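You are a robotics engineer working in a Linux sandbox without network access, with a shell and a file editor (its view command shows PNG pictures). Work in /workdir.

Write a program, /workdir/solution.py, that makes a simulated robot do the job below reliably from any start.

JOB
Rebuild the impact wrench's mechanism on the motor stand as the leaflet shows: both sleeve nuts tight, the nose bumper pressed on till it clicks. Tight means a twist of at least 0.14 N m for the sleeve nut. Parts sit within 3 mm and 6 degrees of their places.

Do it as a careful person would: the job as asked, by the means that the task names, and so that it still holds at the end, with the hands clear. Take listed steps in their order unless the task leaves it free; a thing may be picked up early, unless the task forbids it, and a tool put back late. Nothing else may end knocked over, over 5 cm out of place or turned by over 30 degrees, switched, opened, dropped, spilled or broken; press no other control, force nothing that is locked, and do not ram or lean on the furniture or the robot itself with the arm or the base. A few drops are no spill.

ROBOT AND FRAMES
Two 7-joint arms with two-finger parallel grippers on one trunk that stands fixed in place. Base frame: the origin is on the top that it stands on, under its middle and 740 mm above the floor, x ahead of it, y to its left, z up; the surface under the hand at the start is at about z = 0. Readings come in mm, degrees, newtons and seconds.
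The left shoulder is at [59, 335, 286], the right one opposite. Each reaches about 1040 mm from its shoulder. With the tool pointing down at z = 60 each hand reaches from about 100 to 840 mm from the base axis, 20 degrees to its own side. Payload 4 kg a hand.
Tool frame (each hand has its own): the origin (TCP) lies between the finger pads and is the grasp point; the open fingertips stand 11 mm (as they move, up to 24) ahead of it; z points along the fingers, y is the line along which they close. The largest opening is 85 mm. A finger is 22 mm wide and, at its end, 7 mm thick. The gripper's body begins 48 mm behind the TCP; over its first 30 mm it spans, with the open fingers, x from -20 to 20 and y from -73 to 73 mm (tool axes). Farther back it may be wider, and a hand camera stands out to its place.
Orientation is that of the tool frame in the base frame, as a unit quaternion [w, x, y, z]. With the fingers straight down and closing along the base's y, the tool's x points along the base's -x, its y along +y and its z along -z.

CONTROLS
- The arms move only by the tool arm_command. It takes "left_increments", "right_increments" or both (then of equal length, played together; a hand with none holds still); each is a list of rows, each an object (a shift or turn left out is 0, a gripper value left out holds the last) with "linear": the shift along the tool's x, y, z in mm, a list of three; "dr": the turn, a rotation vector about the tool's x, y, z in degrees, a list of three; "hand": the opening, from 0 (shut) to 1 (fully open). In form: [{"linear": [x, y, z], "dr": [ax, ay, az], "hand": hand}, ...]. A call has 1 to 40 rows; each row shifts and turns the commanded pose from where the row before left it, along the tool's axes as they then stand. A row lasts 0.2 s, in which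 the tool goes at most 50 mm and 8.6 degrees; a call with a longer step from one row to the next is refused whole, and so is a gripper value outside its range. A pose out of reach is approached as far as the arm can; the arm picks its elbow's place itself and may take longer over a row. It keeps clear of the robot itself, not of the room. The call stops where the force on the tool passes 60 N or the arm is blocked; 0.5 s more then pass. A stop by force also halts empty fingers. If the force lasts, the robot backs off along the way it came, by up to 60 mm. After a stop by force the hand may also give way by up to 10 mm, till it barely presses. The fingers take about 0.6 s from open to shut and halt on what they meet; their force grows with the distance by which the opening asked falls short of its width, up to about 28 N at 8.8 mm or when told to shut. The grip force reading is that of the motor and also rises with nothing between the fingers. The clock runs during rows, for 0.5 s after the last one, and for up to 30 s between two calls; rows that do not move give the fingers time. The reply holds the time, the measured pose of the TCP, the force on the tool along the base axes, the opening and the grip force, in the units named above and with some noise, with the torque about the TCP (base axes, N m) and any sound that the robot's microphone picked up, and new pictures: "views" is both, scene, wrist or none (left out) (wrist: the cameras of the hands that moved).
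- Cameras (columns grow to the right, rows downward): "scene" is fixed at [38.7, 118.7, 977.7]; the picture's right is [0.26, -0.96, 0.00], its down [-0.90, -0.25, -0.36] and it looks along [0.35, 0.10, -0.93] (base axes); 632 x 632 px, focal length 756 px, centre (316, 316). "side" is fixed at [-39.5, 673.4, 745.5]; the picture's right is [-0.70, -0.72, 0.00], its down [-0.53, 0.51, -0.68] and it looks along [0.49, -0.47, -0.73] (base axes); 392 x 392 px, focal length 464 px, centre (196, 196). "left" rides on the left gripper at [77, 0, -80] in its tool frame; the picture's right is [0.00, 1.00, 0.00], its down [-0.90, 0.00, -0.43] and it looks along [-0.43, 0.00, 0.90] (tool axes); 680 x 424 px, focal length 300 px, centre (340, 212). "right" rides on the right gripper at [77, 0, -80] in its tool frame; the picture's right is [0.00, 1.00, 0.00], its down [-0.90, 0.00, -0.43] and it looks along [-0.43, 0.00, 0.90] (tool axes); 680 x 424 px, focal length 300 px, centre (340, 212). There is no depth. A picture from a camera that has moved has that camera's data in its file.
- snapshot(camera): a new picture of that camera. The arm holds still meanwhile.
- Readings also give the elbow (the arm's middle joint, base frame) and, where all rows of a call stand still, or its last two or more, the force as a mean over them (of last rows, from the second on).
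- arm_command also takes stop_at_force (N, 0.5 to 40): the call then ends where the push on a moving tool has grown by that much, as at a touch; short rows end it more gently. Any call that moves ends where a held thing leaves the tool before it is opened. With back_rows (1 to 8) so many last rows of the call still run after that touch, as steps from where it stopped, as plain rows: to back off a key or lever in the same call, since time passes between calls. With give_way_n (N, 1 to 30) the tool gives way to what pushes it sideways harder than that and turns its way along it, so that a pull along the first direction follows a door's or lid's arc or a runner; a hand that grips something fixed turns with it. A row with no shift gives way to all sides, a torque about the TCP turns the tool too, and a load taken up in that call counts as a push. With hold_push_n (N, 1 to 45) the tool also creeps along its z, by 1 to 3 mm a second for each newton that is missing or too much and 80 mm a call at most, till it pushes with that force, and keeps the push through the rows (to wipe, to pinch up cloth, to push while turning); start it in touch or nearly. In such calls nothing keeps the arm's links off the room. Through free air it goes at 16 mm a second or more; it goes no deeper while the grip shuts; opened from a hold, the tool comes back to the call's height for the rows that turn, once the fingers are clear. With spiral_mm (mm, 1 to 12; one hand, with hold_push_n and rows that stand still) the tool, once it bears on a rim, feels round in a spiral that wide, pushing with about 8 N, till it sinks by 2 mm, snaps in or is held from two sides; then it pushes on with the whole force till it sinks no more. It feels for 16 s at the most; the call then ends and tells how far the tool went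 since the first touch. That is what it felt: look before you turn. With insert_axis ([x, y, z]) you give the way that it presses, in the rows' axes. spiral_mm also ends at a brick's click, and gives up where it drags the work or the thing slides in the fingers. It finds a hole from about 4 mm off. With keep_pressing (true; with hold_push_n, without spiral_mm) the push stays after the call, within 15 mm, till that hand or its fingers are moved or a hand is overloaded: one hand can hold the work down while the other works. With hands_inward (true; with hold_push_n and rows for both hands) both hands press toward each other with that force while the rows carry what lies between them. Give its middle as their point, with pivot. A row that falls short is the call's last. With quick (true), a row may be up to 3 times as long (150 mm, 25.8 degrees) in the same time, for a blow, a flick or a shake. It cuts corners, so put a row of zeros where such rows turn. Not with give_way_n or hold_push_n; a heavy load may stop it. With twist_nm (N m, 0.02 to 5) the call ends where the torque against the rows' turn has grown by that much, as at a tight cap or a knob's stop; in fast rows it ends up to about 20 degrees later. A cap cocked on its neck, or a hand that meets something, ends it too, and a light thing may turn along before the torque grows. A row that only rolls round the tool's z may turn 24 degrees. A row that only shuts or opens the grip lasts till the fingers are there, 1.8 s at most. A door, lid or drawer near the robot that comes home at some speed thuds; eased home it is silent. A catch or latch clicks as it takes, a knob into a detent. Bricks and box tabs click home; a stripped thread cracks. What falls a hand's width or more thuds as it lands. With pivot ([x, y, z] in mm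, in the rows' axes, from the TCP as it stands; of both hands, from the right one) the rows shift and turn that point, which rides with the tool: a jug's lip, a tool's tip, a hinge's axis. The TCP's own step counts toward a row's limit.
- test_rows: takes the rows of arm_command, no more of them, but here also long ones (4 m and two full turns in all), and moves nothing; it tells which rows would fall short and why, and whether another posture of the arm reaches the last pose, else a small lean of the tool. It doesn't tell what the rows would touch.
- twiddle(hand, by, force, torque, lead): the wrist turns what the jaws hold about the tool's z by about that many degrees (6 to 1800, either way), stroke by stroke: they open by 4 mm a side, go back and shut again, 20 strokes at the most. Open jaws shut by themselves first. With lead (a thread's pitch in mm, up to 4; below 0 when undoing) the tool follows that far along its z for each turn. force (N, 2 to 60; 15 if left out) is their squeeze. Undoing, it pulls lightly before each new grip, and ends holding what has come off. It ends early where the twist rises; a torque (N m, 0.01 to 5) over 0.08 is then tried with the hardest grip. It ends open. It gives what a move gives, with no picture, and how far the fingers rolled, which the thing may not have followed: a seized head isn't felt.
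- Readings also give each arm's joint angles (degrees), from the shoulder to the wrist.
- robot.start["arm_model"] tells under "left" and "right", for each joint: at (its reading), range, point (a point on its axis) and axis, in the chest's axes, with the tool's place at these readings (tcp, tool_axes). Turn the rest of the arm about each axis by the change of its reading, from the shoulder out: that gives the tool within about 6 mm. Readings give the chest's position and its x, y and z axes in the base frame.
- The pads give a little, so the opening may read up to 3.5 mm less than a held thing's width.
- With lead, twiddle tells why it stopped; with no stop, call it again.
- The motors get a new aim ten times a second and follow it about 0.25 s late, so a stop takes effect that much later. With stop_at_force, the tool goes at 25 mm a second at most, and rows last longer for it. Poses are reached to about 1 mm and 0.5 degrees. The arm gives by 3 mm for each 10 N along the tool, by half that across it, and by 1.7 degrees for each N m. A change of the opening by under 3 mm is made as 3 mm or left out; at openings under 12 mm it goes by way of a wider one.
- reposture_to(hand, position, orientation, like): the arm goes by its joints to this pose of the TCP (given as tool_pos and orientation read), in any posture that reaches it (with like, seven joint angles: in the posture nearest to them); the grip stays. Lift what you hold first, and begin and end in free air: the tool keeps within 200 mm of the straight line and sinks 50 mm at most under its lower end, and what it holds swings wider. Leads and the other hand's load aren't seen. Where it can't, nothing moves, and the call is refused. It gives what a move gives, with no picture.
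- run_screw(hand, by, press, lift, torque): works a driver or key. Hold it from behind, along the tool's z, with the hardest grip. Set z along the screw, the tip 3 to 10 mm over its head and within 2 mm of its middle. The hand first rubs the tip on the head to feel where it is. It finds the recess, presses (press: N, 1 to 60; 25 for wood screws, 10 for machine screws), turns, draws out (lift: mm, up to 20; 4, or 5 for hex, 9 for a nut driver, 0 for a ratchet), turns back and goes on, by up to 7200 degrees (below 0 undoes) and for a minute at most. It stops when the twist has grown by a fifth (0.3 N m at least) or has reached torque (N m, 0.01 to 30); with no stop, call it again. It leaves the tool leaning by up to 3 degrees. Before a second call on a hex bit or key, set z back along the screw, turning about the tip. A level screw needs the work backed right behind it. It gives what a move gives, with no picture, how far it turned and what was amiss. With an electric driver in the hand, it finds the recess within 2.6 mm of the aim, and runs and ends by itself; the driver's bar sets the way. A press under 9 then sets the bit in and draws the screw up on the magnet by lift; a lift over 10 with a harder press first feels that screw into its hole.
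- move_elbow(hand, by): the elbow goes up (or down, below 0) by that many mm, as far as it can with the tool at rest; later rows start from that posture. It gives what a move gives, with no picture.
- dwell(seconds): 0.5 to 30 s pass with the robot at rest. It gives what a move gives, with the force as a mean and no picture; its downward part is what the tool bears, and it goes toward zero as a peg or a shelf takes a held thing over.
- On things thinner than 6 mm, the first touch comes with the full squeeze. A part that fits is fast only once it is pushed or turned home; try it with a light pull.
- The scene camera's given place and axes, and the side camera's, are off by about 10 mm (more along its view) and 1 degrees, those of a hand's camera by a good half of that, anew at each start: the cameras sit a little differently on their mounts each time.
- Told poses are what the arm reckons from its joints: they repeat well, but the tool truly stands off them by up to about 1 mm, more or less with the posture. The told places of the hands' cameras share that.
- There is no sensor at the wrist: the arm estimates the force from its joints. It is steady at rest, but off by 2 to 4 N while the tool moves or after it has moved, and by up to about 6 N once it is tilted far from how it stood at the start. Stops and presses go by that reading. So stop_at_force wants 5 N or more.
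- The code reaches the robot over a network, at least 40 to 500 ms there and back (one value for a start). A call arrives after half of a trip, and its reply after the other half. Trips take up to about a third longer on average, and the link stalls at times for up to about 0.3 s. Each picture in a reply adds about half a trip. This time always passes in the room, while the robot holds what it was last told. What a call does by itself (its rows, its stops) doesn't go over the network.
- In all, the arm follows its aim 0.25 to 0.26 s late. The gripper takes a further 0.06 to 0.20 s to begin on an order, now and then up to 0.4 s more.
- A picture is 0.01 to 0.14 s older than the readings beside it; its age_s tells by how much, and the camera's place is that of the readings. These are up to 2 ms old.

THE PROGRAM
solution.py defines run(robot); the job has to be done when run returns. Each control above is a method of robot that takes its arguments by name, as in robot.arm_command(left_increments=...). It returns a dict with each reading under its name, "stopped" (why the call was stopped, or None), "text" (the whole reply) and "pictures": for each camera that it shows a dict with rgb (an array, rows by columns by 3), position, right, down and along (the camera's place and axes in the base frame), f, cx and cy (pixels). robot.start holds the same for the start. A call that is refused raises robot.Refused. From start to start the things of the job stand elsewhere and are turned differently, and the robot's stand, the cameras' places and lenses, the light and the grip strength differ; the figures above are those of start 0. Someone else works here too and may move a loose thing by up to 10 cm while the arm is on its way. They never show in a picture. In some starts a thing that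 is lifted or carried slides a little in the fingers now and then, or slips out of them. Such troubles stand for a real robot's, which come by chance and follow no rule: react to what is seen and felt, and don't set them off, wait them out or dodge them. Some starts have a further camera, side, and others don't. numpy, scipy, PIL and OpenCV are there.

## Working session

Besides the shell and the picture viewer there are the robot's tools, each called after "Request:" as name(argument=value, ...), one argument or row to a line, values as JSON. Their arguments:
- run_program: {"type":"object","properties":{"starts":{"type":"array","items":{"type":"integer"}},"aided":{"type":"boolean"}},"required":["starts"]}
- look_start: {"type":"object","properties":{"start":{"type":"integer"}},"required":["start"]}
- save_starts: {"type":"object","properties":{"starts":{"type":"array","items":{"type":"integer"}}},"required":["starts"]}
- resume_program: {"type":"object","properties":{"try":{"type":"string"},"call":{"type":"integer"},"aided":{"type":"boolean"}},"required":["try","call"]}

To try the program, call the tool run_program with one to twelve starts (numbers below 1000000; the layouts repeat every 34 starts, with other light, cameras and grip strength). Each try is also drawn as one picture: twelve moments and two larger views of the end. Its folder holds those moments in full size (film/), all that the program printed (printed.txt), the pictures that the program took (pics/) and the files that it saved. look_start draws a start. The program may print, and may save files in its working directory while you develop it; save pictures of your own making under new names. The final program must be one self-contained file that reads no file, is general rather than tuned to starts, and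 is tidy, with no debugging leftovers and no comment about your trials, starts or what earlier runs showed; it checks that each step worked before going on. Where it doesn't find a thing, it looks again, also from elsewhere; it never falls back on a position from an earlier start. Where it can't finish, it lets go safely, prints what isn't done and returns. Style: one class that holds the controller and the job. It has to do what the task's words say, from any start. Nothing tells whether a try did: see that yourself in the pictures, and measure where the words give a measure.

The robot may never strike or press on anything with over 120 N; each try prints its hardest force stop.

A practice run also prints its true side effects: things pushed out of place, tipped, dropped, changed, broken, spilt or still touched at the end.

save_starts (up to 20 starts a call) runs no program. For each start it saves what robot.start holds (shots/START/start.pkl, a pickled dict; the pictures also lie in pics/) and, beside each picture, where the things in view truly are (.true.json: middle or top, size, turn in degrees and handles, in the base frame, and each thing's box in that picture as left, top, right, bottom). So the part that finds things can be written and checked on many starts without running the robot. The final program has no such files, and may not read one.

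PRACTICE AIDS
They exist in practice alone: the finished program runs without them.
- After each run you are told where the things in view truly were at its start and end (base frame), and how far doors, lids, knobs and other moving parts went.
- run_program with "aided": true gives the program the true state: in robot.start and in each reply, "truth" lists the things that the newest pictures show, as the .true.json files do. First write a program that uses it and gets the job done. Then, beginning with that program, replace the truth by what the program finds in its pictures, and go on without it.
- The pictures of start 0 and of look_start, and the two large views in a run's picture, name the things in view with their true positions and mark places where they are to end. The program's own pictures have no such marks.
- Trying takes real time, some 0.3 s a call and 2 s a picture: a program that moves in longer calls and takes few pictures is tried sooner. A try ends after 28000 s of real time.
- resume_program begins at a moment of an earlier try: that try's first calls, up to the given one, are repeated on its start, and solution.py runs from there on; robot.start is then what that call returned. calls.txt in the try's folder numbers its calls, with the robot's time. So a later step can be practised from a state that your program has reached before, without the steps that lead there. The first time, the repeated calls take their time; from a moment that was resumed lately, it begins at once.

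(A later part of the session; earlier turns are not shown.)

```bash
cd /workdir; awk '/===== anvil/,/===== sleeve nut/' runs/041_start98/log.txt | cut -c1-220
```

```text
===== anvil
plan anvil right True pitch 0 pick 0 w 18 30 merit 19.9
   > 543.4 l arm_com 4  [386.8 154.4 300.4] [-0.8  0.8  0.4 -0.1 -0.1  0.3] F [0.2, -0.8, 0.2] Tz -0.13 w 53.2 0.1 j [48, 9, 24, 98, -4, 73, -1]  
   > 548.9 l repostu 0  [329.8 329.9 380.2] [-0.2 -0.1  0.2 -0.1  0.2  0.2] F [0.7, -2.5, 1.9] Tz -0.12 w 53.2 0.0 j [3, -6, 3, 99, 0, 87, 90]  
   > 551.7 l repostu 0  [420.1 325.2 909.8] [ 0.1  0.2 -0.2 -0.1  0.5  0.1] F [2.4, -0.6, 2.8] Tz 0.28 w 53.2 0.2 j [6, -22, 0, 63, 8, 49, 85]  
   > 554.6 r repostu 0  [ 329.8 -329.8  379.5] [-0.2  0.2 -0.5 -0.2 -0.   0.2] F [-0.2, -0.4, 2.7] Tz 0.08 w 85.1 0.0 j [2, -6, 2, 99, 0, 87, 90]  
   > 556.5 r arm_com 3  [ 330.2 -329.9  379.5] [ 0.2  0.1 -0.5 -0.1 -0.  -0. ] F [-0.3, -0.5, 2.6] Tz 0.09 w 29.6 0.2 j [2, -6, 2, 99, 0, 87, 90]  
travel [196.04 106.57 101.55] 380 False
   > 557.5 r arm_com 1  [ 320.4 -298.4  379.8] [-0.1  0.4 -0.1 -0.1 -0.  -0. ] F [-1.2, 1.2, 1.4] Tz 0.04 w 29.6 0.1 j [5, -7, -2, 100, 0, 88, 86]  
   > 558.4 r arm_com 1  [ 310.1 -267.6  380.2] [-0.8  0.   0.3 -0.2 -0.1 -0.1] F [-0.1, -2.0, 2.3] Tz 0.04 w 29.6 0.0 j [8, -8, -5, 100, 0, 88, 82]  
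   > 559.3 r arm_com 1  [ 300.8 -236.2  380.3] [-0.5  0.2  0.4 -0.1 -0.  -0.2] F [-0.8, -1.8, 1.9] Tz 0.03 w 29.6 0.1 j [10, -8, -9, 100, -1, 88, 79]  
   > 560.2 r arm_com 1  [ 291.4 -205.1  380.2] [-0.4  0.2  0.3  0.   0.  -0.2] F [0.3, -0.6, 2.4] Tz 0.1 w 29.6 0.1 j [13, -7, -13, 99, -2, 88, 75]  
   > 561.1 r arm_com 1  [ 281.7 -174.   379.9] [-0.5  0.1 -0.   0.   0.  -0. ] F [0.9, -0.9, 0.3] Tz 0.03 w 29.6 0.2 j [16, -6, -17, 98, -2, 88, 71]  
   > 562.0 r arm_com 1  [ 272.2 -142.6  380.1] [-0.4  0.3  0.2 -0.   0.2  0.2] F [-0.1, -0.6, 1.8] Tz -0.04 w 29.6 0.1 j [19, -4, -20, 96, -1, 87, 67]  
   > 563.1 r arm_com 1  [ 262.9 -111.5  380. ] [-0.2  0.2  0.1 -0.1  0.1  0. ] F [-0.4, -0.5, 3.6] Tz -0.04 w 29.6 0.1 j [22, -2, -24, 94, -1, 87, 63]  
   > 564.0 r arm_com 1  [253.4 -80.4 380.2] [-0.1  0.1  0.3 -0.   0.2 -0.2] F [0.1, -0.4, 2.3] Tz 0.01 w 29.6 0.1 j [25, 1, -27, 92, 0, 87, 59]  
   > 565.0 r arm_com 1  [243.9 -49.1 380. ] [-0.   0.2  0.1  0.1  0.1  0.3] F [-1.5, -3.1, 2.5] Tz 0.09 w 29.6 0.1 j [29, 4, -30, 89, 2, 87, 56]  
   > 566.0 r arm_com 1  [234.2 -17.9 380.5] [-0.2  0.3  0.6  0.1  0.1 -0.1] F [0.4, -0.5, 2.2] Tz -0.03 w 29.6 0.1 j [33, 8, -32, 86, 4, 88, 52]  
   > 567.8 r arm_com 2  [216.4  43.  380.9] [ 1.2 -1.2  1.   0.1 -0.1 -0.3] F [-1.0, -0.7, 1.8] Tz -0.06 w 29.6 0.0 j [41, 15, -36, 78, 9, 90, 46]  
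   > 569.0 r arm_com 2  [197.1 105.9 380.2] [ 1.  -0.7  0.3 -0.1  0.1 -0.1] F [0.4, -0.1, 1.7] Tz 0.0 w 29.6 0.1 j [49, 24, -39, 67, 15, 93, 43]  
   > 570.4 r move_el 0 {'by': 100} [196.8 105.6 380. ] [ 0.6 -0.9  0.1  0.1  0.1 -0.1] F [0.9, -0.8, 2.2] Tz 0.02 w 29.6 0.0 j [56, 22, -26, 68, 10, 92, 47]  
   > 573.1 r arm_com 6  [196.4 106.8 261.3] [ 0.2  0.3  0.7  0.1  0.1 -0.1] F [1.3, -0.7, 3.5] Tz -0.01 w 29.6 0.1 j [55, 25, -26, 86, 11, 72, 45]  
   > 575.2 r arm_com 7  [196.1 106.8 121.2] [ 0.   0.2 -0.2  0.   0.  -0.1] F [1.2, -0.1, 1.7] Tz 0.06 w 29.6 0.0 j [57, 35, -23, 99, 17, 50, 40]  
   > 576.2 r arm_com 1  [196.3 107.1 101.6] [ 0.2  0.5  0.  -0.1  0.2 -0.1] F [0.5, 0.3, 2.1] Tz 0.02 w 29.6 0.1 j [58, 36, -22, 100, 18, 47, 39]  
sight anvil [-0.21  0.29 -0.   -0.    0.    0.09] 0.71 0.71 0.09
  pic 074_sight
   > 577.9 r arm_com 3  [196.  106.8  63.4] [ 0.1 -0.1 -0.1  0.   0.  -0.2] F [-0.2, -1.9, 2.8] Tz 0.17 w 29.6 0.0 j [59, 40, -21, 102, 20, 41, 37]  
   > 580.2 r arm_com 8 {'stop_at_force': 7} [196.1 107.1  42.4] [ 0.2  0.2  0.9  0.1  0.1 -0.2] F [0.7, -0.1, 2.8] Tz 0.18 w 29.6 0.1 j [60, 42, -20, 103, 21, 38, 36]  
   > 581.7 r arm_com 3  [196.1 107.   42.5] [ 0.2  0.1  0.9 -0.  -0.   0.3] F [0.6, -0.4, 2.9] Tz 0.14 w 18.1 40.1 j [60, 42, -20, 103, 22, 38, 36]  
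in hand [-0.03 -0.11  0.    0.   -0.01 -0.88] 0.2
  pic 075_hand
   > 583.4 r arm_com 3  [196.3 106.9  62.7] [0.4 0.  1.  0.  0.1 0.3] F [0.6, -0.4, 0.9] Tz -0.13 w 18.1 40.0 j [59, 40, -21, 102, 20, 41, 37]  
placing 180 11.3
travel [386.82 153.49 223.46] 223 False
   > 585.3 r arm_com 6  [196.7 106.2 223.7] [ 0.7 -0.7  0.2 -0.1  0.   0.2] F [-1.2, -1.2, 1.3] Tz -0.17 w 18.1 39.7 j [55, 27, -26, 90, 12, 66, 44]  
   > 588.5 r arm_com 12  [300.1 132.4 223.4] [ 0.   0.1 -0.1 -0.2  0.1 -0.1] F [-0.7, -0.3, 1.2] Tz 0.02 w 18.1 39.5 j [61, 33, -2, 77, 1, 70, -30]  
   > 591.2 r arm_com 10  [387.5 153.6 223.6] [0.6 0.1 0.1 0.2 0.2 0.1] F [-0.1, 0.4, 2.0] Tz -0.05 w 18.1 39.9 j [63, 42, 16, 62, -11, 78, -93]  
in hand [-0.74  0.11 -0.   -0.01 -0.   -0.2 ] 0.3
  slid? [-1.16  0.1   0.13 -0.01 -1.83 -0.14] 0.32 False
  pic 076_hand
stand [ 0.32 -0.37 -0.   -0.   -0.    0.14] 0.65
  pic 077_stand
   > 593.4 r arm_com 5 {'stop_at_force': 7} [387.6 152.6 207. ] [-0.2 -0.1  0.5  0.1  0.1  0.1] F [-0.7, 0.1, 0.2] Tz 0.02 w 18.1 39.9 j [63, 42, 16, 64, -11, 75, -92]  
travel [387.73 152.68 206.46] 207 False
in hand [-0.27  0.28  0.   -0.   -0.    0.59] 0.35
  slid? [-1.13  0.05  0.86  0.01 -1.81  0.83] 0.36 False
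  pic 078_hand
stand [-0.26  0.07 -0.   -0.   -0.    0.03] 0.61
  pic 079_stand
travel [387.86 152.78 205.45] 207 False
   > 594.8 r arm_com 1  [388.1 152.7 205.3] [ 0.2 -0.1 -0.2  0.2  0.2  0.1] F [-0.6, -0.2, 0.8] Tz 0.02 w 18.1 40.1 j [63, 42, 16, 64, -11, 75, -92]  
   > 597.5 r arm_com 10 {'stop_at_force': 7} [387.8 152.3 190. ] [-0.1 -0.5  2.   0.1 -0.   0. ] F [-0.3, -2.8, 4.0] Tz 0.09 w 18.1 40.0 j [63, 43, 16, 66, -11, 73, -92]  
down at -1.0
   > 599.0 r arm_com 3  [387.9 153.2 188.5] [ 0.   0.5  0.3 -0.1 -0.1  0. ] F [-1.1, -0.2, 1.3] Tz 0.06 w 25.3 0.0 j [64, 43, 16, 66, -11, 73, -92]  
   > 600.9 r arm_com 5  [387.8 153.  233.2] [-0.1  0.2  0.  -0.1 -0.1  0. ] F [-0.6, -1.0, 2.6] Tz -0.12 w 25.3 0.1 j [63, 41, 16, 61, -11, 79, -93]  
on stand [(-0.7, 0.61), (5.9, 0.35)]
  pic 080_sits

===== bronze bushing
plan bronze bushing right True pitch 0 pick 0 w 26 38 merit 8.2
   > 603.0 r arm_com 3  [387.8 152.9 233.2] [-0.1  0.1  0.  -0.1 -0.1  0. ] F [-0.7, -1.1, 2.6] Tz -0.11 w 38.4 0.0 j [63, 41, 16, 61, -11, 80, -93]  
travel [300.64  -3.42  99.74] 233 True
   > 607.7 r arm_com 20  [320.5  32.9 233.4] [-0.3  0.3  0.2 -0.  -0.2 -0. ] F [0.9, -1.3, 1.9] Tz -0.04 w 38.4 0.1 j [40, 24, -21, 92, 9, 66, 50]  
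   > 609.6 r arm_com 6  [300.8  -3.5 233.1] [ 0.1 -0.1 -0.1 -0.  -0.2  0.2] F [-2.2, -0.9, 2.5] Tz 0.11 w 38.4 0.1 j [29, 21, -33, 99, 13, 64, 94]  
   > 611.2 r move_el 0 {'by': 100} [300.8  -3.3 232.8] [ 0.1  0.1 -0.4 -0.  -0.1 -0. ] F [-0.7, -0.9, 2.1] Tz 0.09 w 38.4 0.1 j [44, 18, -12, 100, 4, 63, 102]  
   > 612.9 r arm_com 5  [300.4  -3.2 137.6] [-0.3  0.2 -0.3 -0.1 -0.1 -0. ] F [-1.1, -0.6, 2.4] Tz 0.02 w 38.4 0.1 j [45, 26, -12, 108, 7, 46, 99]  
   > 614.1 r arm_com 2  [300.   -3.5  99.6] [-0.7 -0.1 -0.1 -0.1 -0.1 -0. ] F [0.9, -0.1, 1.5] Tz 0.1 w 38.4 0.0 j [46, 30, -11, 111, 9, 40, 98]  
sight bronze bushing [-0.99 -0.1   0.   -0.    0.    0.03] 0.99 0.99 0.15
  pic 081_sight
   > 615.7 r arm_com 3  [299.2  -3.   61.3] [-0.5  0.5 -0.4 -0.1 -0.1 -0. ] F [0.9, 0.0, 2.6] Tz 0.06 w 38.4 0.0 j [47, 34, -9, 113, 9, 34, 97]  
   > 618.1 r arm_com 8 {'stop_at_force': 7} [299.7  -2.6  40. ] [ 0.   0.9  0.3 -0.1 -0.1 -0. ] F [-0.3, -2.0, 2.8] Tz 0.06 w 38.0 0.1 j [48, 37, -8, 114, 10, 30, 97]  
   > 619.8 r arm_com 3  [299.8  -2.5  40. ] [ 0.1  0.9  0.2 -0.1 -0.1 -0. ] F [-0.7, -2.2, 2.8] Tz 0.05 w 26.8 40.1 j [48, 37, -8, 114, 10, 30, 97]  
in hand [-0.8  -0.   -0.   -0.    0.    0.01] 0.23
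  pic 082_hand
   > 621.4 r arm_com 3  [299.9  -3.2  60.1] [ 0.2  0.1  0.3 -0.1 -0.1 -0. ] F [-1.4, -1.8, 2.1] Tz -0.18 w 26.8 40.0 j [47, 35, -9, 113, 10, 33, 97]  
placing 10 4.0
travel [387.06 152.22 250.86] 251 True
   > 624.4 r arm_com 7  [299.3  -3.  250.8] [-0.4  0.3 -0.1 -0.1 -0.1 -0. ] F [0.0, 0.3, 1.7] Tz 0.01 w 26.8 39.4 j [44, 17, -13, 97, 4, 66, 102]  
   > 626.9 r arm_com 9  [324.8  42.5 250.4] [-0.3  0.7 -0.5  0.3 -0.3  0.3] F [-0.3, 0.5, 0.6] Tz 0.04 w 26.8 39.9 j [56, 23, 2, 89, -1, 68, 36]  
   > 630.3 r arm_com 13  [361.6 107.6 251.2] [-0.1  0.5  0.3  0.2 -0.   0.2] F [0.2, -1.8, 2.2] Tz 0.04 w 26.8 39.8 j [69, 33, 24, 73, -14, 76, -57]  
   > 633.5 r arm_com 9  [387.4 152.3 252.2] [ 0.3  0.1  1.3 -0.2 -0.1  0. ] F [-0.4, -0.3, 1.2] Tz -0.12 w 26.8 40.1 j [73, 43, 39, 59, -25, 85, -124]  
   > 635.3 r move_el 0 {'by': 100} [387.5 152.3 252.3] [ 0.4  0.1  1.3 -0.2 -0.1  0. ] F [-0.3, -1.2, 2.0] Tz -0.06 w 26.8 40.3 j [64, 40, 19, 59, -12, 82, -132]  
in hand [-0.12  0.1  -0.    0.    0.    0.02] 0.44
  slid? [ 0.26  0.03 -0.49  0.    0.28  0.01] 0.48 False
  pic 083_hand
stand [-0.02 -0.38 -0.   -0.    0.   -0.09] 0.65
  pic 084_stand
   > 637.4 r arm_com 5 {'stop_at_force': 7} [386.9 151.7 233.9] [-0.3 -0.   0.  -0.2 -0.1  0.1] F [-0.2, -0.3, 2.3] Tz 0.2 w 26.8 39.3 j [64, 41, 17, 61, -11, 79, -132]  
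travel [387.16 151.75 233.85] 234 False
in hand [-0.01  0.1  -0.    0.    0.    0.02] 0.46
  slid? [ 0.33  0.02 -0.42  0.    0.31  0.01] 0.48 False
  pic 085_hand
stand [-0.03  0.23 -0.   -0.    0.   -0.01] 0.61
  pic 086_stand
travel [387.24 151.99 232.85] 234 False
   > 638.8 r arm_com 1  [387.  151.9 232.7] [-0.3 -0.1 -0.2 -0.2 -0.1  0.1] F [-0.1, -0.2, 2.4] Tz 0.22 w 26.8 39.8 j [64, 41, 17, 61, -11, 79, -132]  
   > 644.1 r arm_com 23 {'stop_at_force': 7} [387.2 152.6 183.4] [-0.1  0.6  2.5 -0.2 -0.1  0.1] F [-1.4, -1.5, 6.3] Tz 0.17 w 26.8 39.8 j [64, 43, 16, 67, -12, 72, -131]  
down at -0.8
   > 645.6 r arm_com 3  [387.5 152.3 181.5] [ 0.2  0.2  0.4 -0.2 -0.1  0.1] F [-0.5, 0.0, 2.2] Tz 0.11 w 32.9 0.0 j [64, 43, 16, 67, -12, 72, -131]  
   > 647.5 r arm_com 5  [387.4 151.5 226. ] [ 0.1 -0.5 -0.1 -0.2 -0.1  0.1] F [0.0, -0.3, 0.9] Tz -0.16 w 32.9 0.1 j [64, 41, 17, 62, -11, 78, -132]  
on stand [(0.4, 0.41), (24.0, 0.03), (40.4, -0.02)]
  pic 087_sits

===== hammer case
plan hammer case right True pitch 0 pick 0 w 33 45 merit 13.7
   > 650.2 r arm_com 3  [387.3 151.6 225.8] [-0.  -0.4 -0.3 -0.2 -0.1  0.1] F [-0.1, -0.4, 1.0] Tz -0.16 w 44.8 0.0 j [64, 41, 17, 62, -11, 78, -132]  
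travel [444.74 -25.28 181.6 ] 226 False
   > 652.8 r arm_com 6  [444.  -25.5 224.7] [-0.8 -0.2 -1.4  0.4 -0.1  0. ] F [-0.2, -0.6, 0.8] Tz 0.11 w 44.8 0.0 j [49, 28, 17, 85, -9, 68, -110]  
   > 654.1 r arm_com 3  [444.2 -25.1 180.1] [-0.6  0.2 -1.5  0.4  0.1  0. ] F [-0.1, -0.3, 2.4] Tz 0.15 w 44.8 0.1 j [49, 31, 17, 89, -10, 61, -109]  
sight hammer case [ 0.6  -0.97  0.01 -0.    0.   -0.09] 0.91 0.91 0.13
  pic 088_sight
   > 655.9 r arm_com 3  [445.1 -26.  142.5] [-0.3  0.3 -1.1  0.2  0.1  0.1] F [-1.6, -1.0, 1.4] Tz 0.05 w 44.8 0.0 j [48, 34, 16, 92, -11, 55, -108]  
   > 659.0 r arm_com 8 {'stop_at_force': 7} [444.7 -25.5 121. ] [-0.7  0.8 -0.6  0.2  0.1  0.1] F [-0.2, -0.5, 3.0] Tz 0.2 w 44.8 0.1 j [48, 36, 16, 94, -12, 52, -108]  
   > 660.7 r arm_com 3  [444.8 -25.5 121. ] [-0.5  0.7 -0.5  0.2  0.1  0.1] F [0.0, -0.2, 3.0] Tz 0.2 w 33.6 40.2 j [48, 36, 16, 94, -12, 52, -108]  
in hand [ 0.33 -0.05 -0.    0.01 -0.   -0.67] 0.3
  pic 089_hand
   > 662.5 r arm_com 3  [445.1 -26.7 141.5] [-0.2 -0.6  0.   0.2  0.1  0.1] F [-1.0, 0.4, 1.9] Tz -0.11 w 33.6 39.7 j [48, 34, 16, 92, -11, 55, -108]  
placing 0 3.7
travel [386.37 154.16 331.9 ] 332 False
   > 664.7 r arm_com 7  [444.9 -26.4 332.4] [-0.3 -0.2  0.5  0.1  0.1  0.1] F [-0.7, -1.0, 0.3] Tz 0.02 w 33.6 40.1 j [49, 25, 18, 70, -8, 86, -112]  
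   > 666.6 r arm_com 5  [396.3 124.5 331.1] [ 0.1  0.4 -0.8  0.   0.  -0.3] F [0.0, 0.7, 0.5] Tz 0.0 w 33.6 39.9 j [59, 37, 13, 50, -8, 94, -116]  
   > 667.7 r arm_com 1  [386.5 153.8 331.7] [ 0.1 -0.4 -0.2  0.1  0.1 -0.1] F [-0.9, -0.7, 1.0] Tz 0.0 w 33.6 40.0 j [60, 40, 13, 44, -8, 96, -116]  
in hand [ 0.09 -0.11 -0.    0.02  0.   -0.07] 0.35
  slid? [-0.03 -0.06 -0.46  0.01 -0.22 -0.14] 0.38 False
  pic 090_hand
stand [ 0.05  0.19 -0.   -0.    0.    0.08] 0.78
  pic 091_stand
   > 669.9 r arm_com 5 {'stop_at_force': 7} [386.7 154.3 315.2] [ 0.4 -0.1  0.3 -0.   0.   0.1] F [-1.5, -0.5, 0.0] Tz 0.34 w 33.6 39.6 j [61, 40, 12, 48, -8, 93, -116]  
travel [386.31 154.41 314.9 ] 315 False
in hand [ 0.05 -0.03 -0.    0.01  0.   -0.07] 0.37
  slid? [ 0.14 -0.03 -0.35  0.02 -0.02 -0.04] 0.39 False
  pic 092_hand
stand [-0.   -0.09 -0.   -0.    0.   -0.03] 0.74
  pic 093_stand
travel [386.29 154.38 313.9 ] 315 False
   > 671.4 r arm_com 1  [386.8 154.3 314. ] [ 0.5 -0.1  0.1  0.1  0.1  0.1] F [-1.6, -0.6, 0.1] Tz 0.34 w 33.6 39.5 j [61, 40, 12, 48, -8, 93, -116]  
   > 680.3 r arm_com 40 {'stop_at_force': 7} [386.5 154.7 210. ] [ 0.2  0.3  6.1 -0.  -0.   0.1] F [-0.7, -0.8, 2.9] Tz 0.28 w 33.6 39.1 j [62, 42, 12, 63, -8, 76, -114] stopped in row 40 (right hand): touch 
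down at 19.1
   > 697.6 r arm_com 3 {'hold_push_n': 8, 'spiral_mm': 3} [394.8 157.8 208.1]  F [-1.9, 0.2, 6.1] Tz 0.11 w 32.9 39.5 j [61, 43, 13, 60, -9, 78, -116]  
spiral 17.2 None
   > 703.5 r arm_com 3 {'hold_push_n': 8, 'spiral_mm': 3} [398.6 155.7 200.7]  F [-1.3, -0.2, 1.9] Tz 0.04 w 32.9 39.8 j [59, 44, 12, 61, -10, 77, -114] stopped in row 3 (right hand): it sank and bears again, or is held 
spiral 9.8 stopped in row 3 (right hand): it sank and bears again, or is held from two sides; the commanded pose is now the measured one
   > 721.1 r arm_com 3 {'hold_push_n': 8, 'spiral_mm': 3} [399.2 156.8 199.9]  F [-2.5, -2.0, 10.2] Tz 0.07 w 32.9 39.5 j [59, 44, 12, 60, -11, 78, -114]  
spiral 9.1 None
   > 725.8 r arm_com 20  [400.2 157.  309.6] [ 1.   0.2 -5.2  0.2 -0.8  0.2] F [0.6, -1.0, -1.3] Tz -0.07 w 32.9 39.9 j [58, 42, 12, 44, -10, 95, -116]  
travel [386.29 154.38 314.9 ] 335 False
   > 726.8 r arm_com 1  [399.7 157.3 334.5] [-0.5  0.3 -0.4 -0.2 -0.   0.2] F [1.1, -1.2, -0.5] Tz 0.07 w 32.9 39.7 j [58, 43, 12, 38, -10, 100, -116]  
   > 727.9 r arm_com 1  [386.3 154.5 335.4] [-0.   0.1  0.5  0.1  0.1  0.2] F [0.3, 0.0, 0.5] Tz 0.05 w 32.9 39.9 j [60, 40, 12, 43, -8, 97, -116]  
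   > 729.0 r arm_com 2  [386.3 154.9 315.4] [-0.   0.5  0.5 -0.   0.1  0.3] F [-1.4, 0.0, 1.8] Tz 0.19 w 32.9 40.1 j [61, 40, 12, 47, -8, 93, -115]  
in hand [-0.6   0.08 -0.   -0.    0.   -0.41] 0.2
  slid? [ 9.23 -0.03 -1.32  0.03  6.15 -0.5 ] 0.18 False
  pic 094_hand
stand [ 0.13  0.07 -0.   -0.    0.    0.06] 0.7
  pic 095_stand
travel [386.76 153.94 313.9 ] 315 False
   > 730.4 r arm_com 1  [386.2 154.6 313.6] [-0.6  0.7 -0.3  0.1  0.1  0.1] F [-1.3, -0.6, 1.1] Tz 0.21 w 32.9 39.8 j [61, 40, 13, 48, -8, 93, -116]  
   > 739.2 r arm_com 40 {'stop_at_force': 7} [386.5 154.4 208.2] [-0.3  0.4  4.3  0.3 -0.1  0.1] F [1.1, -2.2, 6.4] Tz 0.14 w 32.9 39.9 j [62, 42, 12, 64, -9, 75, -115]  
   > 740.4 r arm_com 8 {'stop_at_force': 7} [386.6 154.3 208.3] [-0.2  0.3 21.4  0.2  0.   0.2] F [0.9, -2.2, 0.9] Tz 0.13 w 32.9 40.2 j [61, 42, 12, 64, -9, 75, -115] stopped in row 2 (right hand): touch 
down at 17.4
   > 757.7 r arm_com 3 {'hold_push_n': 8, 'spiral_mm': 3} [386.9 150.9 207.7]  F [0.6, -0.5, 8.4] Tz 0.1 w 32.9 40.1 j [62, 41, 12, 65, -9, 75, -116]  
spiral 16.8 None
   > 762.0 r arm_com 18  [386.9 150.3 311.6] [ 0.  -0.6 -3.3 -0.4  0.4  1. ] F [0.2, -1.5, -0.1] Tz -0.04 w 32.9 40.4 j [61, 40, 13, 48, -8, 93, -116]  
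travel [386.76 153.94 314.9 ] 315 False
   > 762.9 r arm_com 1  [386.8 150.4 315.6] [-0.1  0.1  0.7  0.  -0.  -0. ] F [1.0, -2.0, 0.5] Tz -0.04 w 32.9 40.1 j [61, 40, 13, 48, -8, 94, -116]  
   > 763.9 r arm_com 1  [385.8 154.2 314.7] [-1.   0.3 -0.2 -0.1 -0.2  0.1] F [-0.2, -2.0, 1.1] Tz 0.1 w 32.9 39.5 j [61, 40, 13, 48, -8, 93, -116]  
in hand [ 0.48  0.08 -0.   -0.    0.   -0.48] 0.28
  slid? [ 3.78  0.02 -0.83  0.02  2.49 -0.63] 0.22 False
  pic 096_hand
stand [ 0.07 -0.1  -0.   -0.    0.   -0.05] 0.74
  pic 097_stand
travel [386.71 154.33 313.9 ] 315 False
   > 765.3 r arm_com 1  [386.7 154.6 313.9] [-0.   0.3 -0.  -0.  -0.   0. ] F [0.4, -1.4, 0.8] Tz 0.15 w 32.9 40.1 j [61, 40, 13, 48, -8, 93, -116]  
   > 774.0 r arm_com 40 {'stop_at_force': 7} [387.  155.1 208. ] [ 0.3  0.8  4.1  0.1 -0.3  0. ] F [0.9, 0.7, 5.8] Tz 0.11 w 32.9 39.7 j [62, 42, 12, 64, -8, 75, -115]  
   > 775.3 r arm_com 8 {'stop_at_force': 7} [387.1 155.  208. ] [ 0.4  0.6 21.1 -0.1 -0.1  0.1] F [0.4, -0.8, 1.9] Tz 0.08 w 32.9 40.1 j [62, 42, 12, 64, -9, 75, -115] stopped in row 2 (right hand): touch 
down at 17.1
   > 792.6 r arm_com 3 {'hold_push_n': 8, 'spiral_mm': 3} [386.8 151.1 207.5]  F [1.2, -0.1, 8.9] Tz 0.27 w 32.9 40.1 j [62, 41, 13, 65, -9, 75, -116]  
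spiral 16.6 None
   > 796.9 r arm_com 18  [386.  150.3 311.9] [-0.8 -0.8 -3.  -0.4  0.2  0.8] F [1.2, -0.9, 1.2] Tz -0.1 w 32.9 39.6 j [61, 39, 13, 49, -8, 93, -116]  
   > 798.0 r arm_com 1  [385.7 150.5 331. ] [-0.3  0.2 -0.9  0.  -0.   0. ] F [-0.9, -0.5, 1.0] Tz -0.04 w 32.9 39.9 j [60, 40, 13, 45, -8, 96, -116]  
!!! it will not go on 
travel [ 424.03 -114.55  152.23] 332 False
   > 800.3 r arm_com 7  [419.  -81.8 330.6] [-0.3 -0.4 -1.2  0.4 -0.   0.1] F [-0.2, -0.2, 0.4] Tz 0.14 w 32.9 39.8 j [41, 17, 9, 81, -3, 82, -67]  
   > 801.2 r arm_com 1  [ 424.5 -115.   330.4] [ 0.4 -0.4 -1.4  0.2  0.   0.1] F [-0.4, -0.2, -0.2] Tz 0.02 w 32.9 39.6 j [37, 16, 10, 84, -3, 81, -59]  
   > 802.7 r arm_com 4  [ 424.2 -114.6  250. ] [ 0.1 -0.  -1.9  0.2  0.   0.1] F [-1.2, -2.1, 0.1] Tz 0.07 w 32.9 40.1 j [37, 19, 9, 95, -4, 67, -58]  
   > 804.5 r arm_com 5  [ 424.3 -113.9  151. ] [ 0.2  0.7 -1.2  0.2  0.   0.1] F [1.1, -0.8, 1.0] Tz 0.05 w 32.9 39.5 j [36, 26, 8, 104, -5, 50, -57]  
   > 807.6 r arm_com 12 {'stop_at_force': 7} [ 424.6 -113.5  118.5] [ 0.5  1.   1.5  0.1 -0.1 -0. ] F [2.6, -0.3, 4.5] Tz 0.16 w 32.9 40.2 j [36, 29, 8, 107, -6, 45, -56]  
   > 809.6 r arm_com 3  [ 424.5 -113.5  118.4] [ 0.4  0.9  1.2  0.1  0.1 -0. ] F [1.3, 0.0, 0.5] Tz 0.15 w 40.5 0.1 j [36, 29, 8, 107, -6, 45, -56]  
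   > 811.5 r arm_com 6  [ 423.7 -114.   161.3] [-0.7  0.4 -1.   0.  -0.1 -0. ] F [-1.3, -0.8, 1.4] Tz 0.03 w 40.5 0.2 j [36, 25, 8, 104, -5, 52, -57]  
travel [412.18 -81.64 154.71] 162 False
   > 815.0 r arm_com 14  [414.8 -89.1 161.6] [-0.1 -0.2 -0.6 -0.1  0.   0.3] F [0.8, -1.5, 2.9] Tz 0.09 w 40.5 0.0 j [20, 27, -20, 102, 11, 53, 34]  
   > 816.5 r arm_com 4  [412.4 -81.2 162. ] [ 0.2  0.4 -0.2  0.3  0.2 -0. ] F [-1.1, -0.9, 2.9] Tz -0.03 w 40.5 0.0 j [15, 29, -28, 101, 16, 54, 60]  
   > 817.6 r arm_com 1  [412.4 -81.6 154.5] [ 0.2  0.  -0.2  0.3  0.2  0.1] F [-0.4, 0.2, 2.3] Tz 0.16 w 40.5 0.1 j [15, 30, -28, 102, 16, 53, 60]  
travel [ 456.85 -102.47  154.71] 155 False
   > 820.2 r arm_com 8  [441.6 -95.3 154.3] [-0.4  0.2 -0.4  0.4  0.2  0.1] F [0.2, -1.2, 2.1] Tz 0.08 w 40.5 0.0 j [23, 29, -12, 99, 7, 53, 12]  
   > 821.8 r arm_com 4  [ 456.5 -102.2  154.1] [-0.4  0.3 -0.6  0.1  0.2 -0.2] F [-1.0, 0.0, 2.7] Tz 0.03 w 40.5 0.0 j [27, 30, -4, 97, 2, 53, -12]  
travel [ 436.02 -147.13  154.71] 155 False
   > 825.1 r arm_com 11  [ 437.9 -144.2  154.1] [ 0.1 -0.8 -0.6 -0.   0.2 -0. ] F [1.5, -1.8, 0.6] Tz 0.0 w 40.5 0.1 j [39, 26, 17, 105, -10, 51, -79]  
   > 826.1 r arm_com 1  [ 436.  -146.7  154.4] [-0.1  0.4 -0.3 -0.  -0.   0.1] F [-0.3, -0.7, 2.0] Tz 0.01 w 40.5 0.1 j [40, 25, 19, 106, -11, 51, -85]  
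travel [ 391.35 -126.31  154.71] 155 True
   > 830.2 r arm_com 15  [ 417.  -138.5  154.1] [ 0.6 -0.6 -0.6 -0.1 -0.   0.2] F [-1.2, 0.4, 2.9] Tz 0.11 w 40.5 0.1 j [20, 24, -11, 107, 6, 49, 15]  
   > 832.9 r arm_com 10  [ 403.7 -131.4  153.9] [ 0.5  0.4 -0.8  0.4  0.2  0.4] F [-0.1, 0.0, 2.3] Tz -0.02 w 40.5 0.0 j [6, 27, -33, 108, 18, 50, 82]  
   > 834.9 r arm_com 6  [ 396.2 -128.1  154. ] [ 0.9  0.  -0.7  0.3 -0.   0. ] F [1.0, -0.6, 2.5] Tz 0.08 w 40.5 0.1 j [-1, 29, -44, 109, 25, 52, 120]  
elbow 115.2192575261376 207.05021118039383
   > 836.7 r move_el 0 {'by': 100} [ 396.3 -128.1  154. ] [ 0.9  0.  -0.6  0.2 -0.  -0.2] F [-0.1, 0.4, 1.2] Tz 0.03 w 40.5 0.1 j [16, 24, -20, 110, 11, 48, 135]  
   > 838.0 r arm_com 3  [ 391.1 -126.3  153.5] [-0.3  0.  -1.2 -0.   0.2  0.2] F [-0.8, -1.2, 0.2] Tz 0.03 w 40.5 0.0 j [11, 25, -27, 110, 15, 49, 154]  
found hammer case [ 424.  -112.9   59.9] 0 0.79
plan hammer case right True pitch 0 pick 0 w 33 45 merit 13.6
   > 848.5 r arm_com 3  [ 391.2 -126.2  153.7] [-0.2  0.1 -0.9 -0.   0.2  0.1] F [-0.9, -1.2, 0.3] Tz 0.03 w 45.2 0.1 j [11, 25, -27, 110, 14, 49, 154]  
travel [ 424.03 -112.9   181.58] 182 True
   > 849.5 r arm_com 1  [ 391.3 -126.3  181.2] [-0.  -0.  -0.4  0.1  0.1  0.1] F [-0.8, -0.9, 1.5] Tz 0.03 w 45.2 0.1 j [10, 22, -28, 107, 13, 54, 156]  
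   > 851.6 r arm_com 7  [ 400.2 -122.9  181.6] [ 0.7  0.1  0.   0.1  0.3 -0.3] F [-0.5, -0.4, 2.2] Tz 0.01 w 45.2 0.1 j [20, 21, -14, 106, 6, 54, 107]  
   > 854.1 r arm_com 9  [ 410.6 -119.6  181.3] [ 0.6 -1.  -0.3 -0.   0.4  0. ] F [-1.0, -0.8, 2.5] Tz 0.11 w 45.2 0.1 j [32, 22, 1, 104, -1, 54, 44]  
   > 857.2 r arm_com 12  [ 424.1 -113.3  181.3] [ 0.  -0.4 -0.3  0.1 -0.   0.1] F [-0.7, 0.1, 0.3] Tz 0.13 w 45.2 0.1 j [48, 24, 24, 102, -12, 56, -40]  
sight hammer case [ 0.62 -0.42  0.01  0.   -0.   -0.88] 0.92 0.92 0.11
  pic 099_sight
   > 859.0 r arm_com 3  [ 424.9 -113.4  143. ] [ 0.2 -0.1 -0.6 -0.1  0.1 -0.1] F [-0.5, 0.3, 3.7] Tz 0.13 w 45.2 0.0 j [46, 28, 23, 105, -14, 50, -40]  
   > 861.3 r arm_com 8 {'stop_at_force': 7} [ 424.6 -113.1  121.4] [-0.1  0.2 -0.2  0.   0.1 -0.1] F [-0.4, -0.2, 3.5] Tz 0.14 w 45.2 0.0 j [46, 30, 22, 107, -15, 46, -39]  
   > 862.9 r arm_com 3  [ 424.6 -113.1  121.4] [-0.1  0.2 -0.2  0.   0.1 -0.1] F [-0.3, -0.2, 3.5] Tz 0.11 w 33.6 39.6 j [46, 30, 22, 107, -15, 46, -39]  
in hand [ 0.82  0.05 -0.    0.    0.   -0.54] 0.35
  pic 100_hand
   > 864.5 r arm_com 3  [ 424.5 -113.5  141.5] [-0.2 -0.2 -0.1  0.   0.1 -0.1] F [0.5, -1.4, 0.4] Tz -0.09 w 33.6 39.9 j [48, 28, 24, 106, -15, 50, -39]  
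placing 0 3.7
travel [386.77 154.14 332.32] 332 False
   > 866.6 r arm_com 7  [ 424.4 -113.4  333.5] [-0.3 -0.1  1.2 -0.1  0.1 -0.1] F [-0.7, -1.0, 0.0] Tz 0.03 w 33.6 39.9 j [50, 16, 26, 84, -7, 82, -46]  
   > 868.7 r arm_com 3  [411.4 -14.3 332.8] [ 0.9 -1.3  0.5  0.1  0.1 -0. ] F [0.6, 0.4, -0.3] Tz 0.12 w 33.6 40.1 j [59, 23, 28, 74, -11, 85, -70]  
   > 870.5 r arm_com 5  [387.9 153.7 331.5] [ 1.1 -0.4 -0.8 -0.2  0.2  0.3] F [0.7, -1.0, 1.3] Tz 0.05 w 33.6 39.9 j [66, 41, 30, 44, -19, 98, -110]  
in hand [-0.03  0.01 -0.   -0.    0.   -0.45] 0.44
  slid? [-0.06  0.   -0.54 -0.   -0.17 -0.43] 0.46 False
  pic 101_hand
stand [ 0.11 -0.07 -0.   -0.    0.   -0.01] 0.76
  pic 102_stand
   > 873.5 r arm_com 5 {'stop_at_force': 7} [387.2 154.6 314.8] [ 0.2  0.5 -0.5  0.  -0.  -0. ] F [-0.8, -1.6, 0.5] Tz 0.13 w 33.6 39.9 j [67, 41, 30, 48, -19, 95, -110]  
travel [386.92 154.06 315.32] 315 False
in hand [-0.01  0.01 -0.   -0.    0.   -0.01] 0.42
  slid? [-0.07  0.   -0.54 -0.   -0.19 -0.06] 0.47 False
  pic 103_hand
stand [ 0.21  0.01 -0.   -0.    0.    0.04] 0.75
  pic 104_stand
travel [387.14 154.06 314.32] 315 False
   > 883.1 r arm_com 40 {'stop_at_force': 7} [387.7 153.8 208.5] [ 0.5 -0.3  4.2  0.  -0.  -0. ] F [-0.7, -1.3, 1.4] Tz 0.11 w 33.6 39.4 j [70, 43, 30, 64, -21, 77, -107] stopped in row 40 (right hand): touch 
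down at 17.2
   > 886.7 r arm_com 3 {'hold_push_n': 8, 'spiral_mm': 3} [388.  153.6 191.4]  F [0.4, -0.3, -0.1] Tz 0.18 w 33.6 40.0 j [70, 44, 30, 66, -21, 75, -107] stopped in row 3 (right hand): it sank and bears again, or is held 
spiral 0.1 stopped in row 3 (right hand): it sank and bears again, or is held from two sides; the commanded pose is now the measured one
   > 888.3 r arm_com 3  [388.2 153.5 191.5] [ 0.2 -0.1  0.1  0.   0.   0. ] F [0.4, -0.3, 1.5] Tz 0.18 w 40.1 0.1 j [70, 44, 30, 66, -21, 75, -107]  
   > 890.2 r arm_com 6  [388.2 153.6 236.6] [0.1 0.1 0.2 0.  0.  0. ] F [-0.5, -0.1, 0.8] Tz 0.0 w 40.1 0.1 j [69, 42, 30, 60, -20, 82, -108]  
on stand [(0.0, 0.75), (19.6, 0.29), (36.9, 0.2), (71.9, 0.07), (114.8, 0.01)]
  pic 105_sits

===== sleeve nut
```

```bash
cd /workdir; sed -n 345,420p runs/040_start81/log.txt | cut -c1-200; cat dev/sh.py; ls dev
```

```text
in hand [-0.71  0.07  0.    0.   -0.    0.37] 0.3
  pic 046_hand
   > 392.8 l arm_com 3  [268.9 203.3  91.1] [-0.3  0.2  0.4 -0.  -0.   0. ] F [0.2, 0.2, -1.2] Tz -0.26 w 13.6 41.8 j [16, 18, -18, 140, 14, 24, 94]  
placing 120 12.4
travel [395.71 -37.99 186.83] 187 False
   > 394.2 l arm_com 4  [268.6 203.3 187. ] [-0.5  0.2  0.2 -0.  -0.   0. ] F [1.4, 0.8, -1.3] Tz -0.26 w 13.6 41.5 j [8, 2, -24, 130, 1, 48, 108]  
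   > 396.4 l arm_com 8  [395.  -38.  186.2] [-0.7 -0.  -0.6  0.2  0.1  0.1] F [0.4, 0.1, -0.1] Tz -0.04 w 13.6 42.0 j [32, 34, -25, 86, 16, 64, 82]  
in hand [ 0.07  0.05  0.   -0.01 -0.    0.3 ] 0.33
  slid? [-0.36  0.04  0.74 -0.01 -0.4   0.33] 0.38 False
  pic 047_hand
stand [ 0.1  -0.35 -0.    0.   -0.   -0.05] 0.4
  pic 048_stand
   > 398.4 l arm_com 6 {'stop_at_force': 7} [396.6 -38.4 166.7] [ 0.7 -0.1 -0.   0.1 -0.  -0.1] F [0.9, 0.2, 1.8] Tz -0.07 w 13.6 41.5 j [32, 36, -25, 87, 16, 61, 82]  
travel [395.9  -38.34 166.74] 167 False
in hand [ 0.56 -0.1   0.    0.    0.    0.27] 0.2
  slid? [ 0.52 -0.04  2.77  0.    0.78  0.81] 0.34 False
  pic 049_hand
stand [-0.11  0.48 -0.    0.   -0.   -0.06] 0.4
  pic 050_stand
travel [396.17 -37.45 165.74] 167 False
   > 399.5 l arm_com 1  [396.  -36.9 165.8] [-0.2  0.5  0.1  0.1  0.1  0.2] F [1.0, -1.7, 0.1] Tz 0.0 w 13.6 41.8 j [32, 36, -25, 88, 16, 60, 82]  
   > 401.9 l arm_com 9 {'stop_at_force': 7} [396.3 -37.7 156.4] [ 0.1 -0.3  6.7  0.  -0.1  0.2] F [1.4, 0.4, 2.9] Tz -0.03 w 13.6 42.4 j [32, 36, -24, 88, 17, 59, 81] stopped in row 9 (left hand): tou
down at 3.7
   > 419.0 l arm_com 3 {'hold_push_n': 8, 'spiral_mm': 3} [397.5 -37.7 155.9]  F [-8.2, 2.3, 10.4] Tz -0.15 w 13.6 41.4 j [32, 37, -25, 88, 17, 59, 81]  
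spiral 3.2 None
   > 420.1 l arm_com 2  [400.7 -37.2 161.5] [ 3.2  0.5 -5.2  0.1 -0.3  0.6] F [0.2, 0.2, -1.0] Tz -0.15 w 13.6 41.7 j [32, 36, -25, 87, 17, 60, 81]  
travel [396.17 -37.45 166.74] 167 False
   > 420.9 l arm_com 1  [400.8 -37.1 167.6] [ 0.1  0.1  0.9  0.   0.  -0.1] F [-0.1, 0.4, -1.7] Tz -0.21 w 13.6 42.6 j [32, 36, -25, 87, 17, 61, 81]  
   > 421.7 l arm_com 1  [396.2 -37.4 167.7] [ 0.   0.   1.  -0.2  0.1  0. ] F [2.4, 0.2, -0.9] Tz -0.04 w 13.6 42.0 j [32, 36, -26, 88, 17, 60, 82]  
in hand [1.07 0.03 0.   0.   0.01 0.06] 0.21
  slid? [ 1.54  0.09  1.35 -0.01  2.06  0.39] 0.3 False
  pic 051_hand
stand [-0.24 -0.55 -0.    0.   -0.    0.01] 0.41
  pic 052_stand
travel [396.79 -37.39 165.74] 167 False
   > 422.7 l arm_com 1  [397.  -37.6 166.3] [ 0.2 -0.2  0.6 -0.2  0.1 -0.1] F [0.7, -1.0, 0.1] Tz -0.07 w 13.6 41.8 j [32, 36, -26, 88, 17, 60, 81]  
   > 425.1 l arm_com 9 {'stop_at_force': 7} [396.9 -37.4 156.1] [ 0.1 -0.   6.4 -0.1 -0.1 -0.1] F [1.4, 0.1, 2.9] Tz -0.08 w 13.6 42.1 j [32, 36, -25, 88, 18, 59, 81] stopped in row 9 (left hand): tou
down at 3.4
   > 442.2 l arm_com 3 {'hold_push_n': 8, 'spiral_mm': 3} [396.8 -38.3 155.6]  F [-0.5, 4.4, 7.3] Tz -0.05 w 13.6 41.3 j [32, 37, -26, 87, 17, 60, 81]  
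spiral 2.9 None
   > 443.2 l arm_com 2  [395.6 -40.5 163.2] [-1.2 -2.2 -3.5 -0.6 -0.1  0.6] F [1.4, 0.9, -1.9] Tz -0.12 w 13.6 42.1 j [31, 37, -26, 87, 17, 60, 80]  
travel [396.79 -37.39 166.74] 167 False
   > 443.9 l arm_com 1  [395.6 -40.3 166.3] [ 0.   0.2 -0.4  0.   0.   0.1] F [1.0, -0.9, -1.6] Tz -0.18 w 13.6 40.9 j [31, 36, -26, 87, 17, 61, 80]  
   > 444.7 l arm_com 1  [397.6 -37.6 166.7] [ 0.8 -0.2 -0.   0.2  0.2  0.1] F [1.1, -0.6, -0.7] Tz -0.18 w 13.6 41.5 j [31, 36, -26, 87, 17, 61, 81]  
in hand [-0.65 -0.01 -0.    0.   -0.   -0.66] 0.29
  slid? [-1.67  0.03  1.02 -0.03 -2.31 -1.18] 0.35 False
  pic 053_hand
stand [ 0.28  0.29 -0.    0.   -0.   -0.01] 0.41
  pic 054_stand
travel [396.56 -37.48 165.74] 167 False
   > 445.8 l arm_com 1  [397.2 -37.7 165. ] [ 0.6 -0.2 -0.7  0.1  0.3  0.3] F [1.6, -0.3, 1.1] Tz -0.17 w 13.6 42.2 j [31, 36, -26, 87, 18, 61, 81]  
   > 448.0 l arm_com 9 {'stop_at_force': 7} [396.5 -37.7 155.4] [-0.1 -0.2  5.7  0.2 -0.1  0.3] F [0.3, -0.6, 2.6] Tz -0.07 w 13.6 42.3 j [32, 37, -26, 88, 18, 59, 81] stopped in row 9 (left hand): to
down at 2.7
   > 465.2 l arm_com 3 {'hold_push_n': 8, 'spiral_mm': 3} [395.6 -35.  155.5]  F [7.1, -6.6, 6.3] Tz 0.0 w 13.6 41.7 j [30, 36, -27, 91, 18, 56, 81]  
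spiral 2.8 None
   > 466.1 l arm_com 2  [391.2 -30.5 160.5] [-4.4  4.5 -6.2  1.2  1.   0.2] F [1.6, -1.2, 0.4] Tz -0.16 w 13.6 41.6 j [30, 36, -27, 90, 18, 59, 81]  
   > 466.9 l arm_com 1  [391.4 -30.4 186.9] [ 0.2  0.1  0.1  0.  -0.  -0. ] F [2.6, -0.7, -1.0] Tz -0.14 w 13.6 41.6 j [30, 34, -28, 88, 17, 63, 82]  
!!! it will not go on 
travel [306.57 184.3  102.02] 187 False
   > 469.0 l arm_com 7  [306.  184.9 187.1] [-0.6  0.6  0.3 -0.2 -0.3  0.1] F [0.9, -1.8, -1.7] Tz -0.16 w 13.6 41.8 j [-7, 10, -43, 124, 9, 49, 138]  
   > 469.8 l move_el 0 {'by': 100} [306.4 184.1 187. ] [-0.1 -0.3  0.1 -0.1 -0.2  0.1] F [1.3, -1.5, -1.5] Tz -0.19 w 13.6 41.4 j [-7, 10, -43, 124, 9, 49, 138]  
   > 471.4 l arm_com 5  [306.6 184.1 102.3] [ 0.  -0.2  0.3 -0.  -0.1  0.1] F [1.2, 1.2, 1.2] Tz -0.09 w 13.6 41.5 j [3, 22, -34, 132, 24, 32, 123]  
   > 474.4 l arm_com 12 {'stop_at_force': 7} [307.1 184.3  73.1] [ 0.5  0.   6.3 -0.  -0.1  0.1] F [1.2, 0.2, 2.4] Tz -0.09 w 13.6 42.1 j [8, 27, -29, 134, 30, 26, 117] stopped in row 12 (left hand): 
   > 475.7 l arm_com 3  [307.1 184.3  73. ] [ 0.   0.  -0.1  0.   0.   0. ] F [1.5, 0.1, 2.4] Tz -0.1 w 20.9 0.1 j [8, 27, -29, 134, 30, 26, 117]  
   > 477.5 l arm_com 6  [306.6 184.1 118.5] [-0.4 -0.2  0.4 -0.   0.   0. ] F [0.9, -0.1, -0.8] Tz -0.18 w 20.9 0.0 j [0, 20, -38, 130, 22, 35, 125]  
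travel [273.42 175.27 154.71] 155 False
   > 478.5 l arm_com 2  [306.8 183.9 155.1] [-0.2 -0.4  0.4  0.  -0.1  0. ] F [0.9, -1.4, -0.1] Tz -0.24 w 20.9 0.0 j [-5, 15, -42, 127, 15, 43, 132]  
   > 479.4 l arm_com 2  [273.1 175.4 154.9] [-0.3  0.1  0.2  0.2 -0.1 -0.1] F [1.9, -0.9, 1.7] Tz -0.22 w 20.9 0.2 j [0, 12, -41, 130, 12, 41, 115]  
   > 480.3 l move_el 0 {'by': 100} [273.1 175.3 154.6] [-0.3  0.  -0.1  0.2  0.  -0.1] F [2.4, -1.0, 2.0] Tz -0.18 w 20.9 0.0 j [0, 12, -41, 130, 12, 41, 116]  
travel [316.1  150.63 154.71] 155 False
   > 483.4 l arm_com 12  [316.4 150.5 154.9] [ 0.3 -0.1  0.2  0.2  0.3 -0. ] F [0.5, 0.6, -0.3] Tz -0.21 w 20.9 0.0 j [18, 15, -20, 123, 7, 43, 32]  
travel [340.74 193.31 154.71] 155 False
   > 486.4 l arm_com 12  [341.  193.  154.6] [ 0.2 -0.3 -0.1 -0.2  0.3 -0.1] F [-0.1, -1.7, 0.5] Tz -0.18 w 20.9 0.1 j [26, 14, 0, 124, 0, 43, -40]  
travel [298.06 217.95 154.71] 155 False
   > 489.6 l arm_com 12  [297.7 218.1 154.5] [-0.4  0.1 -0.2 -0.1 -0.2 -0. ] F [2.2, -0.7, 1.3] Tz -0.07 w 20.9 0.1 j [39, 8, 15, 132, -3, 40, -126]  
found cam shaft [306.  183.9  43. ] 0 1.05
import sys,pickle,glob,numpy as np,cv2,argparse
a=argparse.ArgumentParser();a.add_argument('run');a.add_argument('pats',nargs='+');a.add_argument('-c',type=int,default=4);a.add_argument('-s',type=int,default=340);a.add_argument('-f',action='store_true');a.add_argument('-n',action='store_true');a.add_argument('-p',type=float,default=1.3)
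a=a.parse_args()
d=glob.glob(f'/workdir/runs/{a.run}*')[0]
ims=[]
for p in a.pats:
  for f in sorted(glob.glob(f'{d}/*{p}*.pk')):
    D=pickle.load(open(f,'rb'))
    for D in ([dict(view=v,edges=[]) for v in D] if isinstance(D,list) else [D]):
        im=D['view']['rgb']; E=np.vstack(D['edges']) if D['edges'] else np.zeros((0,2))
        if a.f or len(E)<3: s=a.s/680; M=np.array([[s,0,0],[0,s,0.]]); size=(a.s,int(424*s))
        else:
            c=(E.min(0)+E.max(0))/2; h=max((E.max(0)-E.min(0)).max()/2*a.p,30); s=a.s/2/h; M=np.array([[s,0,a.s/2-s*c[0]],[0,s,a.s/2-s*c[1]]]); size=(a.s,a.s)
        im=(255*(cv2.warpAffine(im,M,size,flags=cv2.INTER_CUBIC)/255.)**.7).astype(np.uint8)
        if not a.n:
            for u in E@M[:,:2].T+M[:,2]: cv2.circle(im,(int(round(u[0])),int(round(u[1]))),1 if a.s>300 else 0,(0,255,0),-1)
        cv2.putText(im,f.split('/')[-1][:-3],(3,14),0,.45,(255,255,0),1); ims.append(im)
h=max(i.shape[0] for i in ims);w=max(i.shape[1] for i in ims); c=min(a.c,len(ims))
W=np.zeros((h*((len(ims)+c-1)//c),w*c,3),np.uint8)
for k,i in enumerate(ims): W[(k//c)*h:(k//c)*h+i.shape[0],(k%c)*w:(k%c)*w+i.shape[1]]=i
cv2.imwrite('/workdir/pics/m.png',W[:,:,::-1])
anvil44.pk
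ba.py
base.py
blk.py
bump_test.py
cal.py
cal2.py
cl.py
cloth.pkl
col.py
core.py
cov.py
ctx.sh
det.py
det.txt
dims.py
drift.py
dv.py
e1.py
e2.py
e3.py
e4.py
e5.py
e6.py
elbow.py
f1.py
f2.py
fg.py
geo.py
kin.py
lf.py
lf2.py
lib.py
mem.py
mont.py
off.py
ort.py
pm.py
sh.py
shapes0.py
shapes1.py
slides.py
sub.py
t1.py
t10.py
t11.py
t12.py
t13.py
t14.py
t15.py
t16.py
t17.py
t18.py
t19.py
t2.py
t20.py
t21.py
t22.py
t23.py
t24.py
t25.py
t26.py
t27.py
t28.py
t29.py
t3.py
t30.py
t31.py
t32.py
t33.py
t34.py
t35.py
t36.py
t37.py
t38.py
t4.py
t5.py
t6.py
t7.py
t8.py
t9.py
x1.py
x2.py
```

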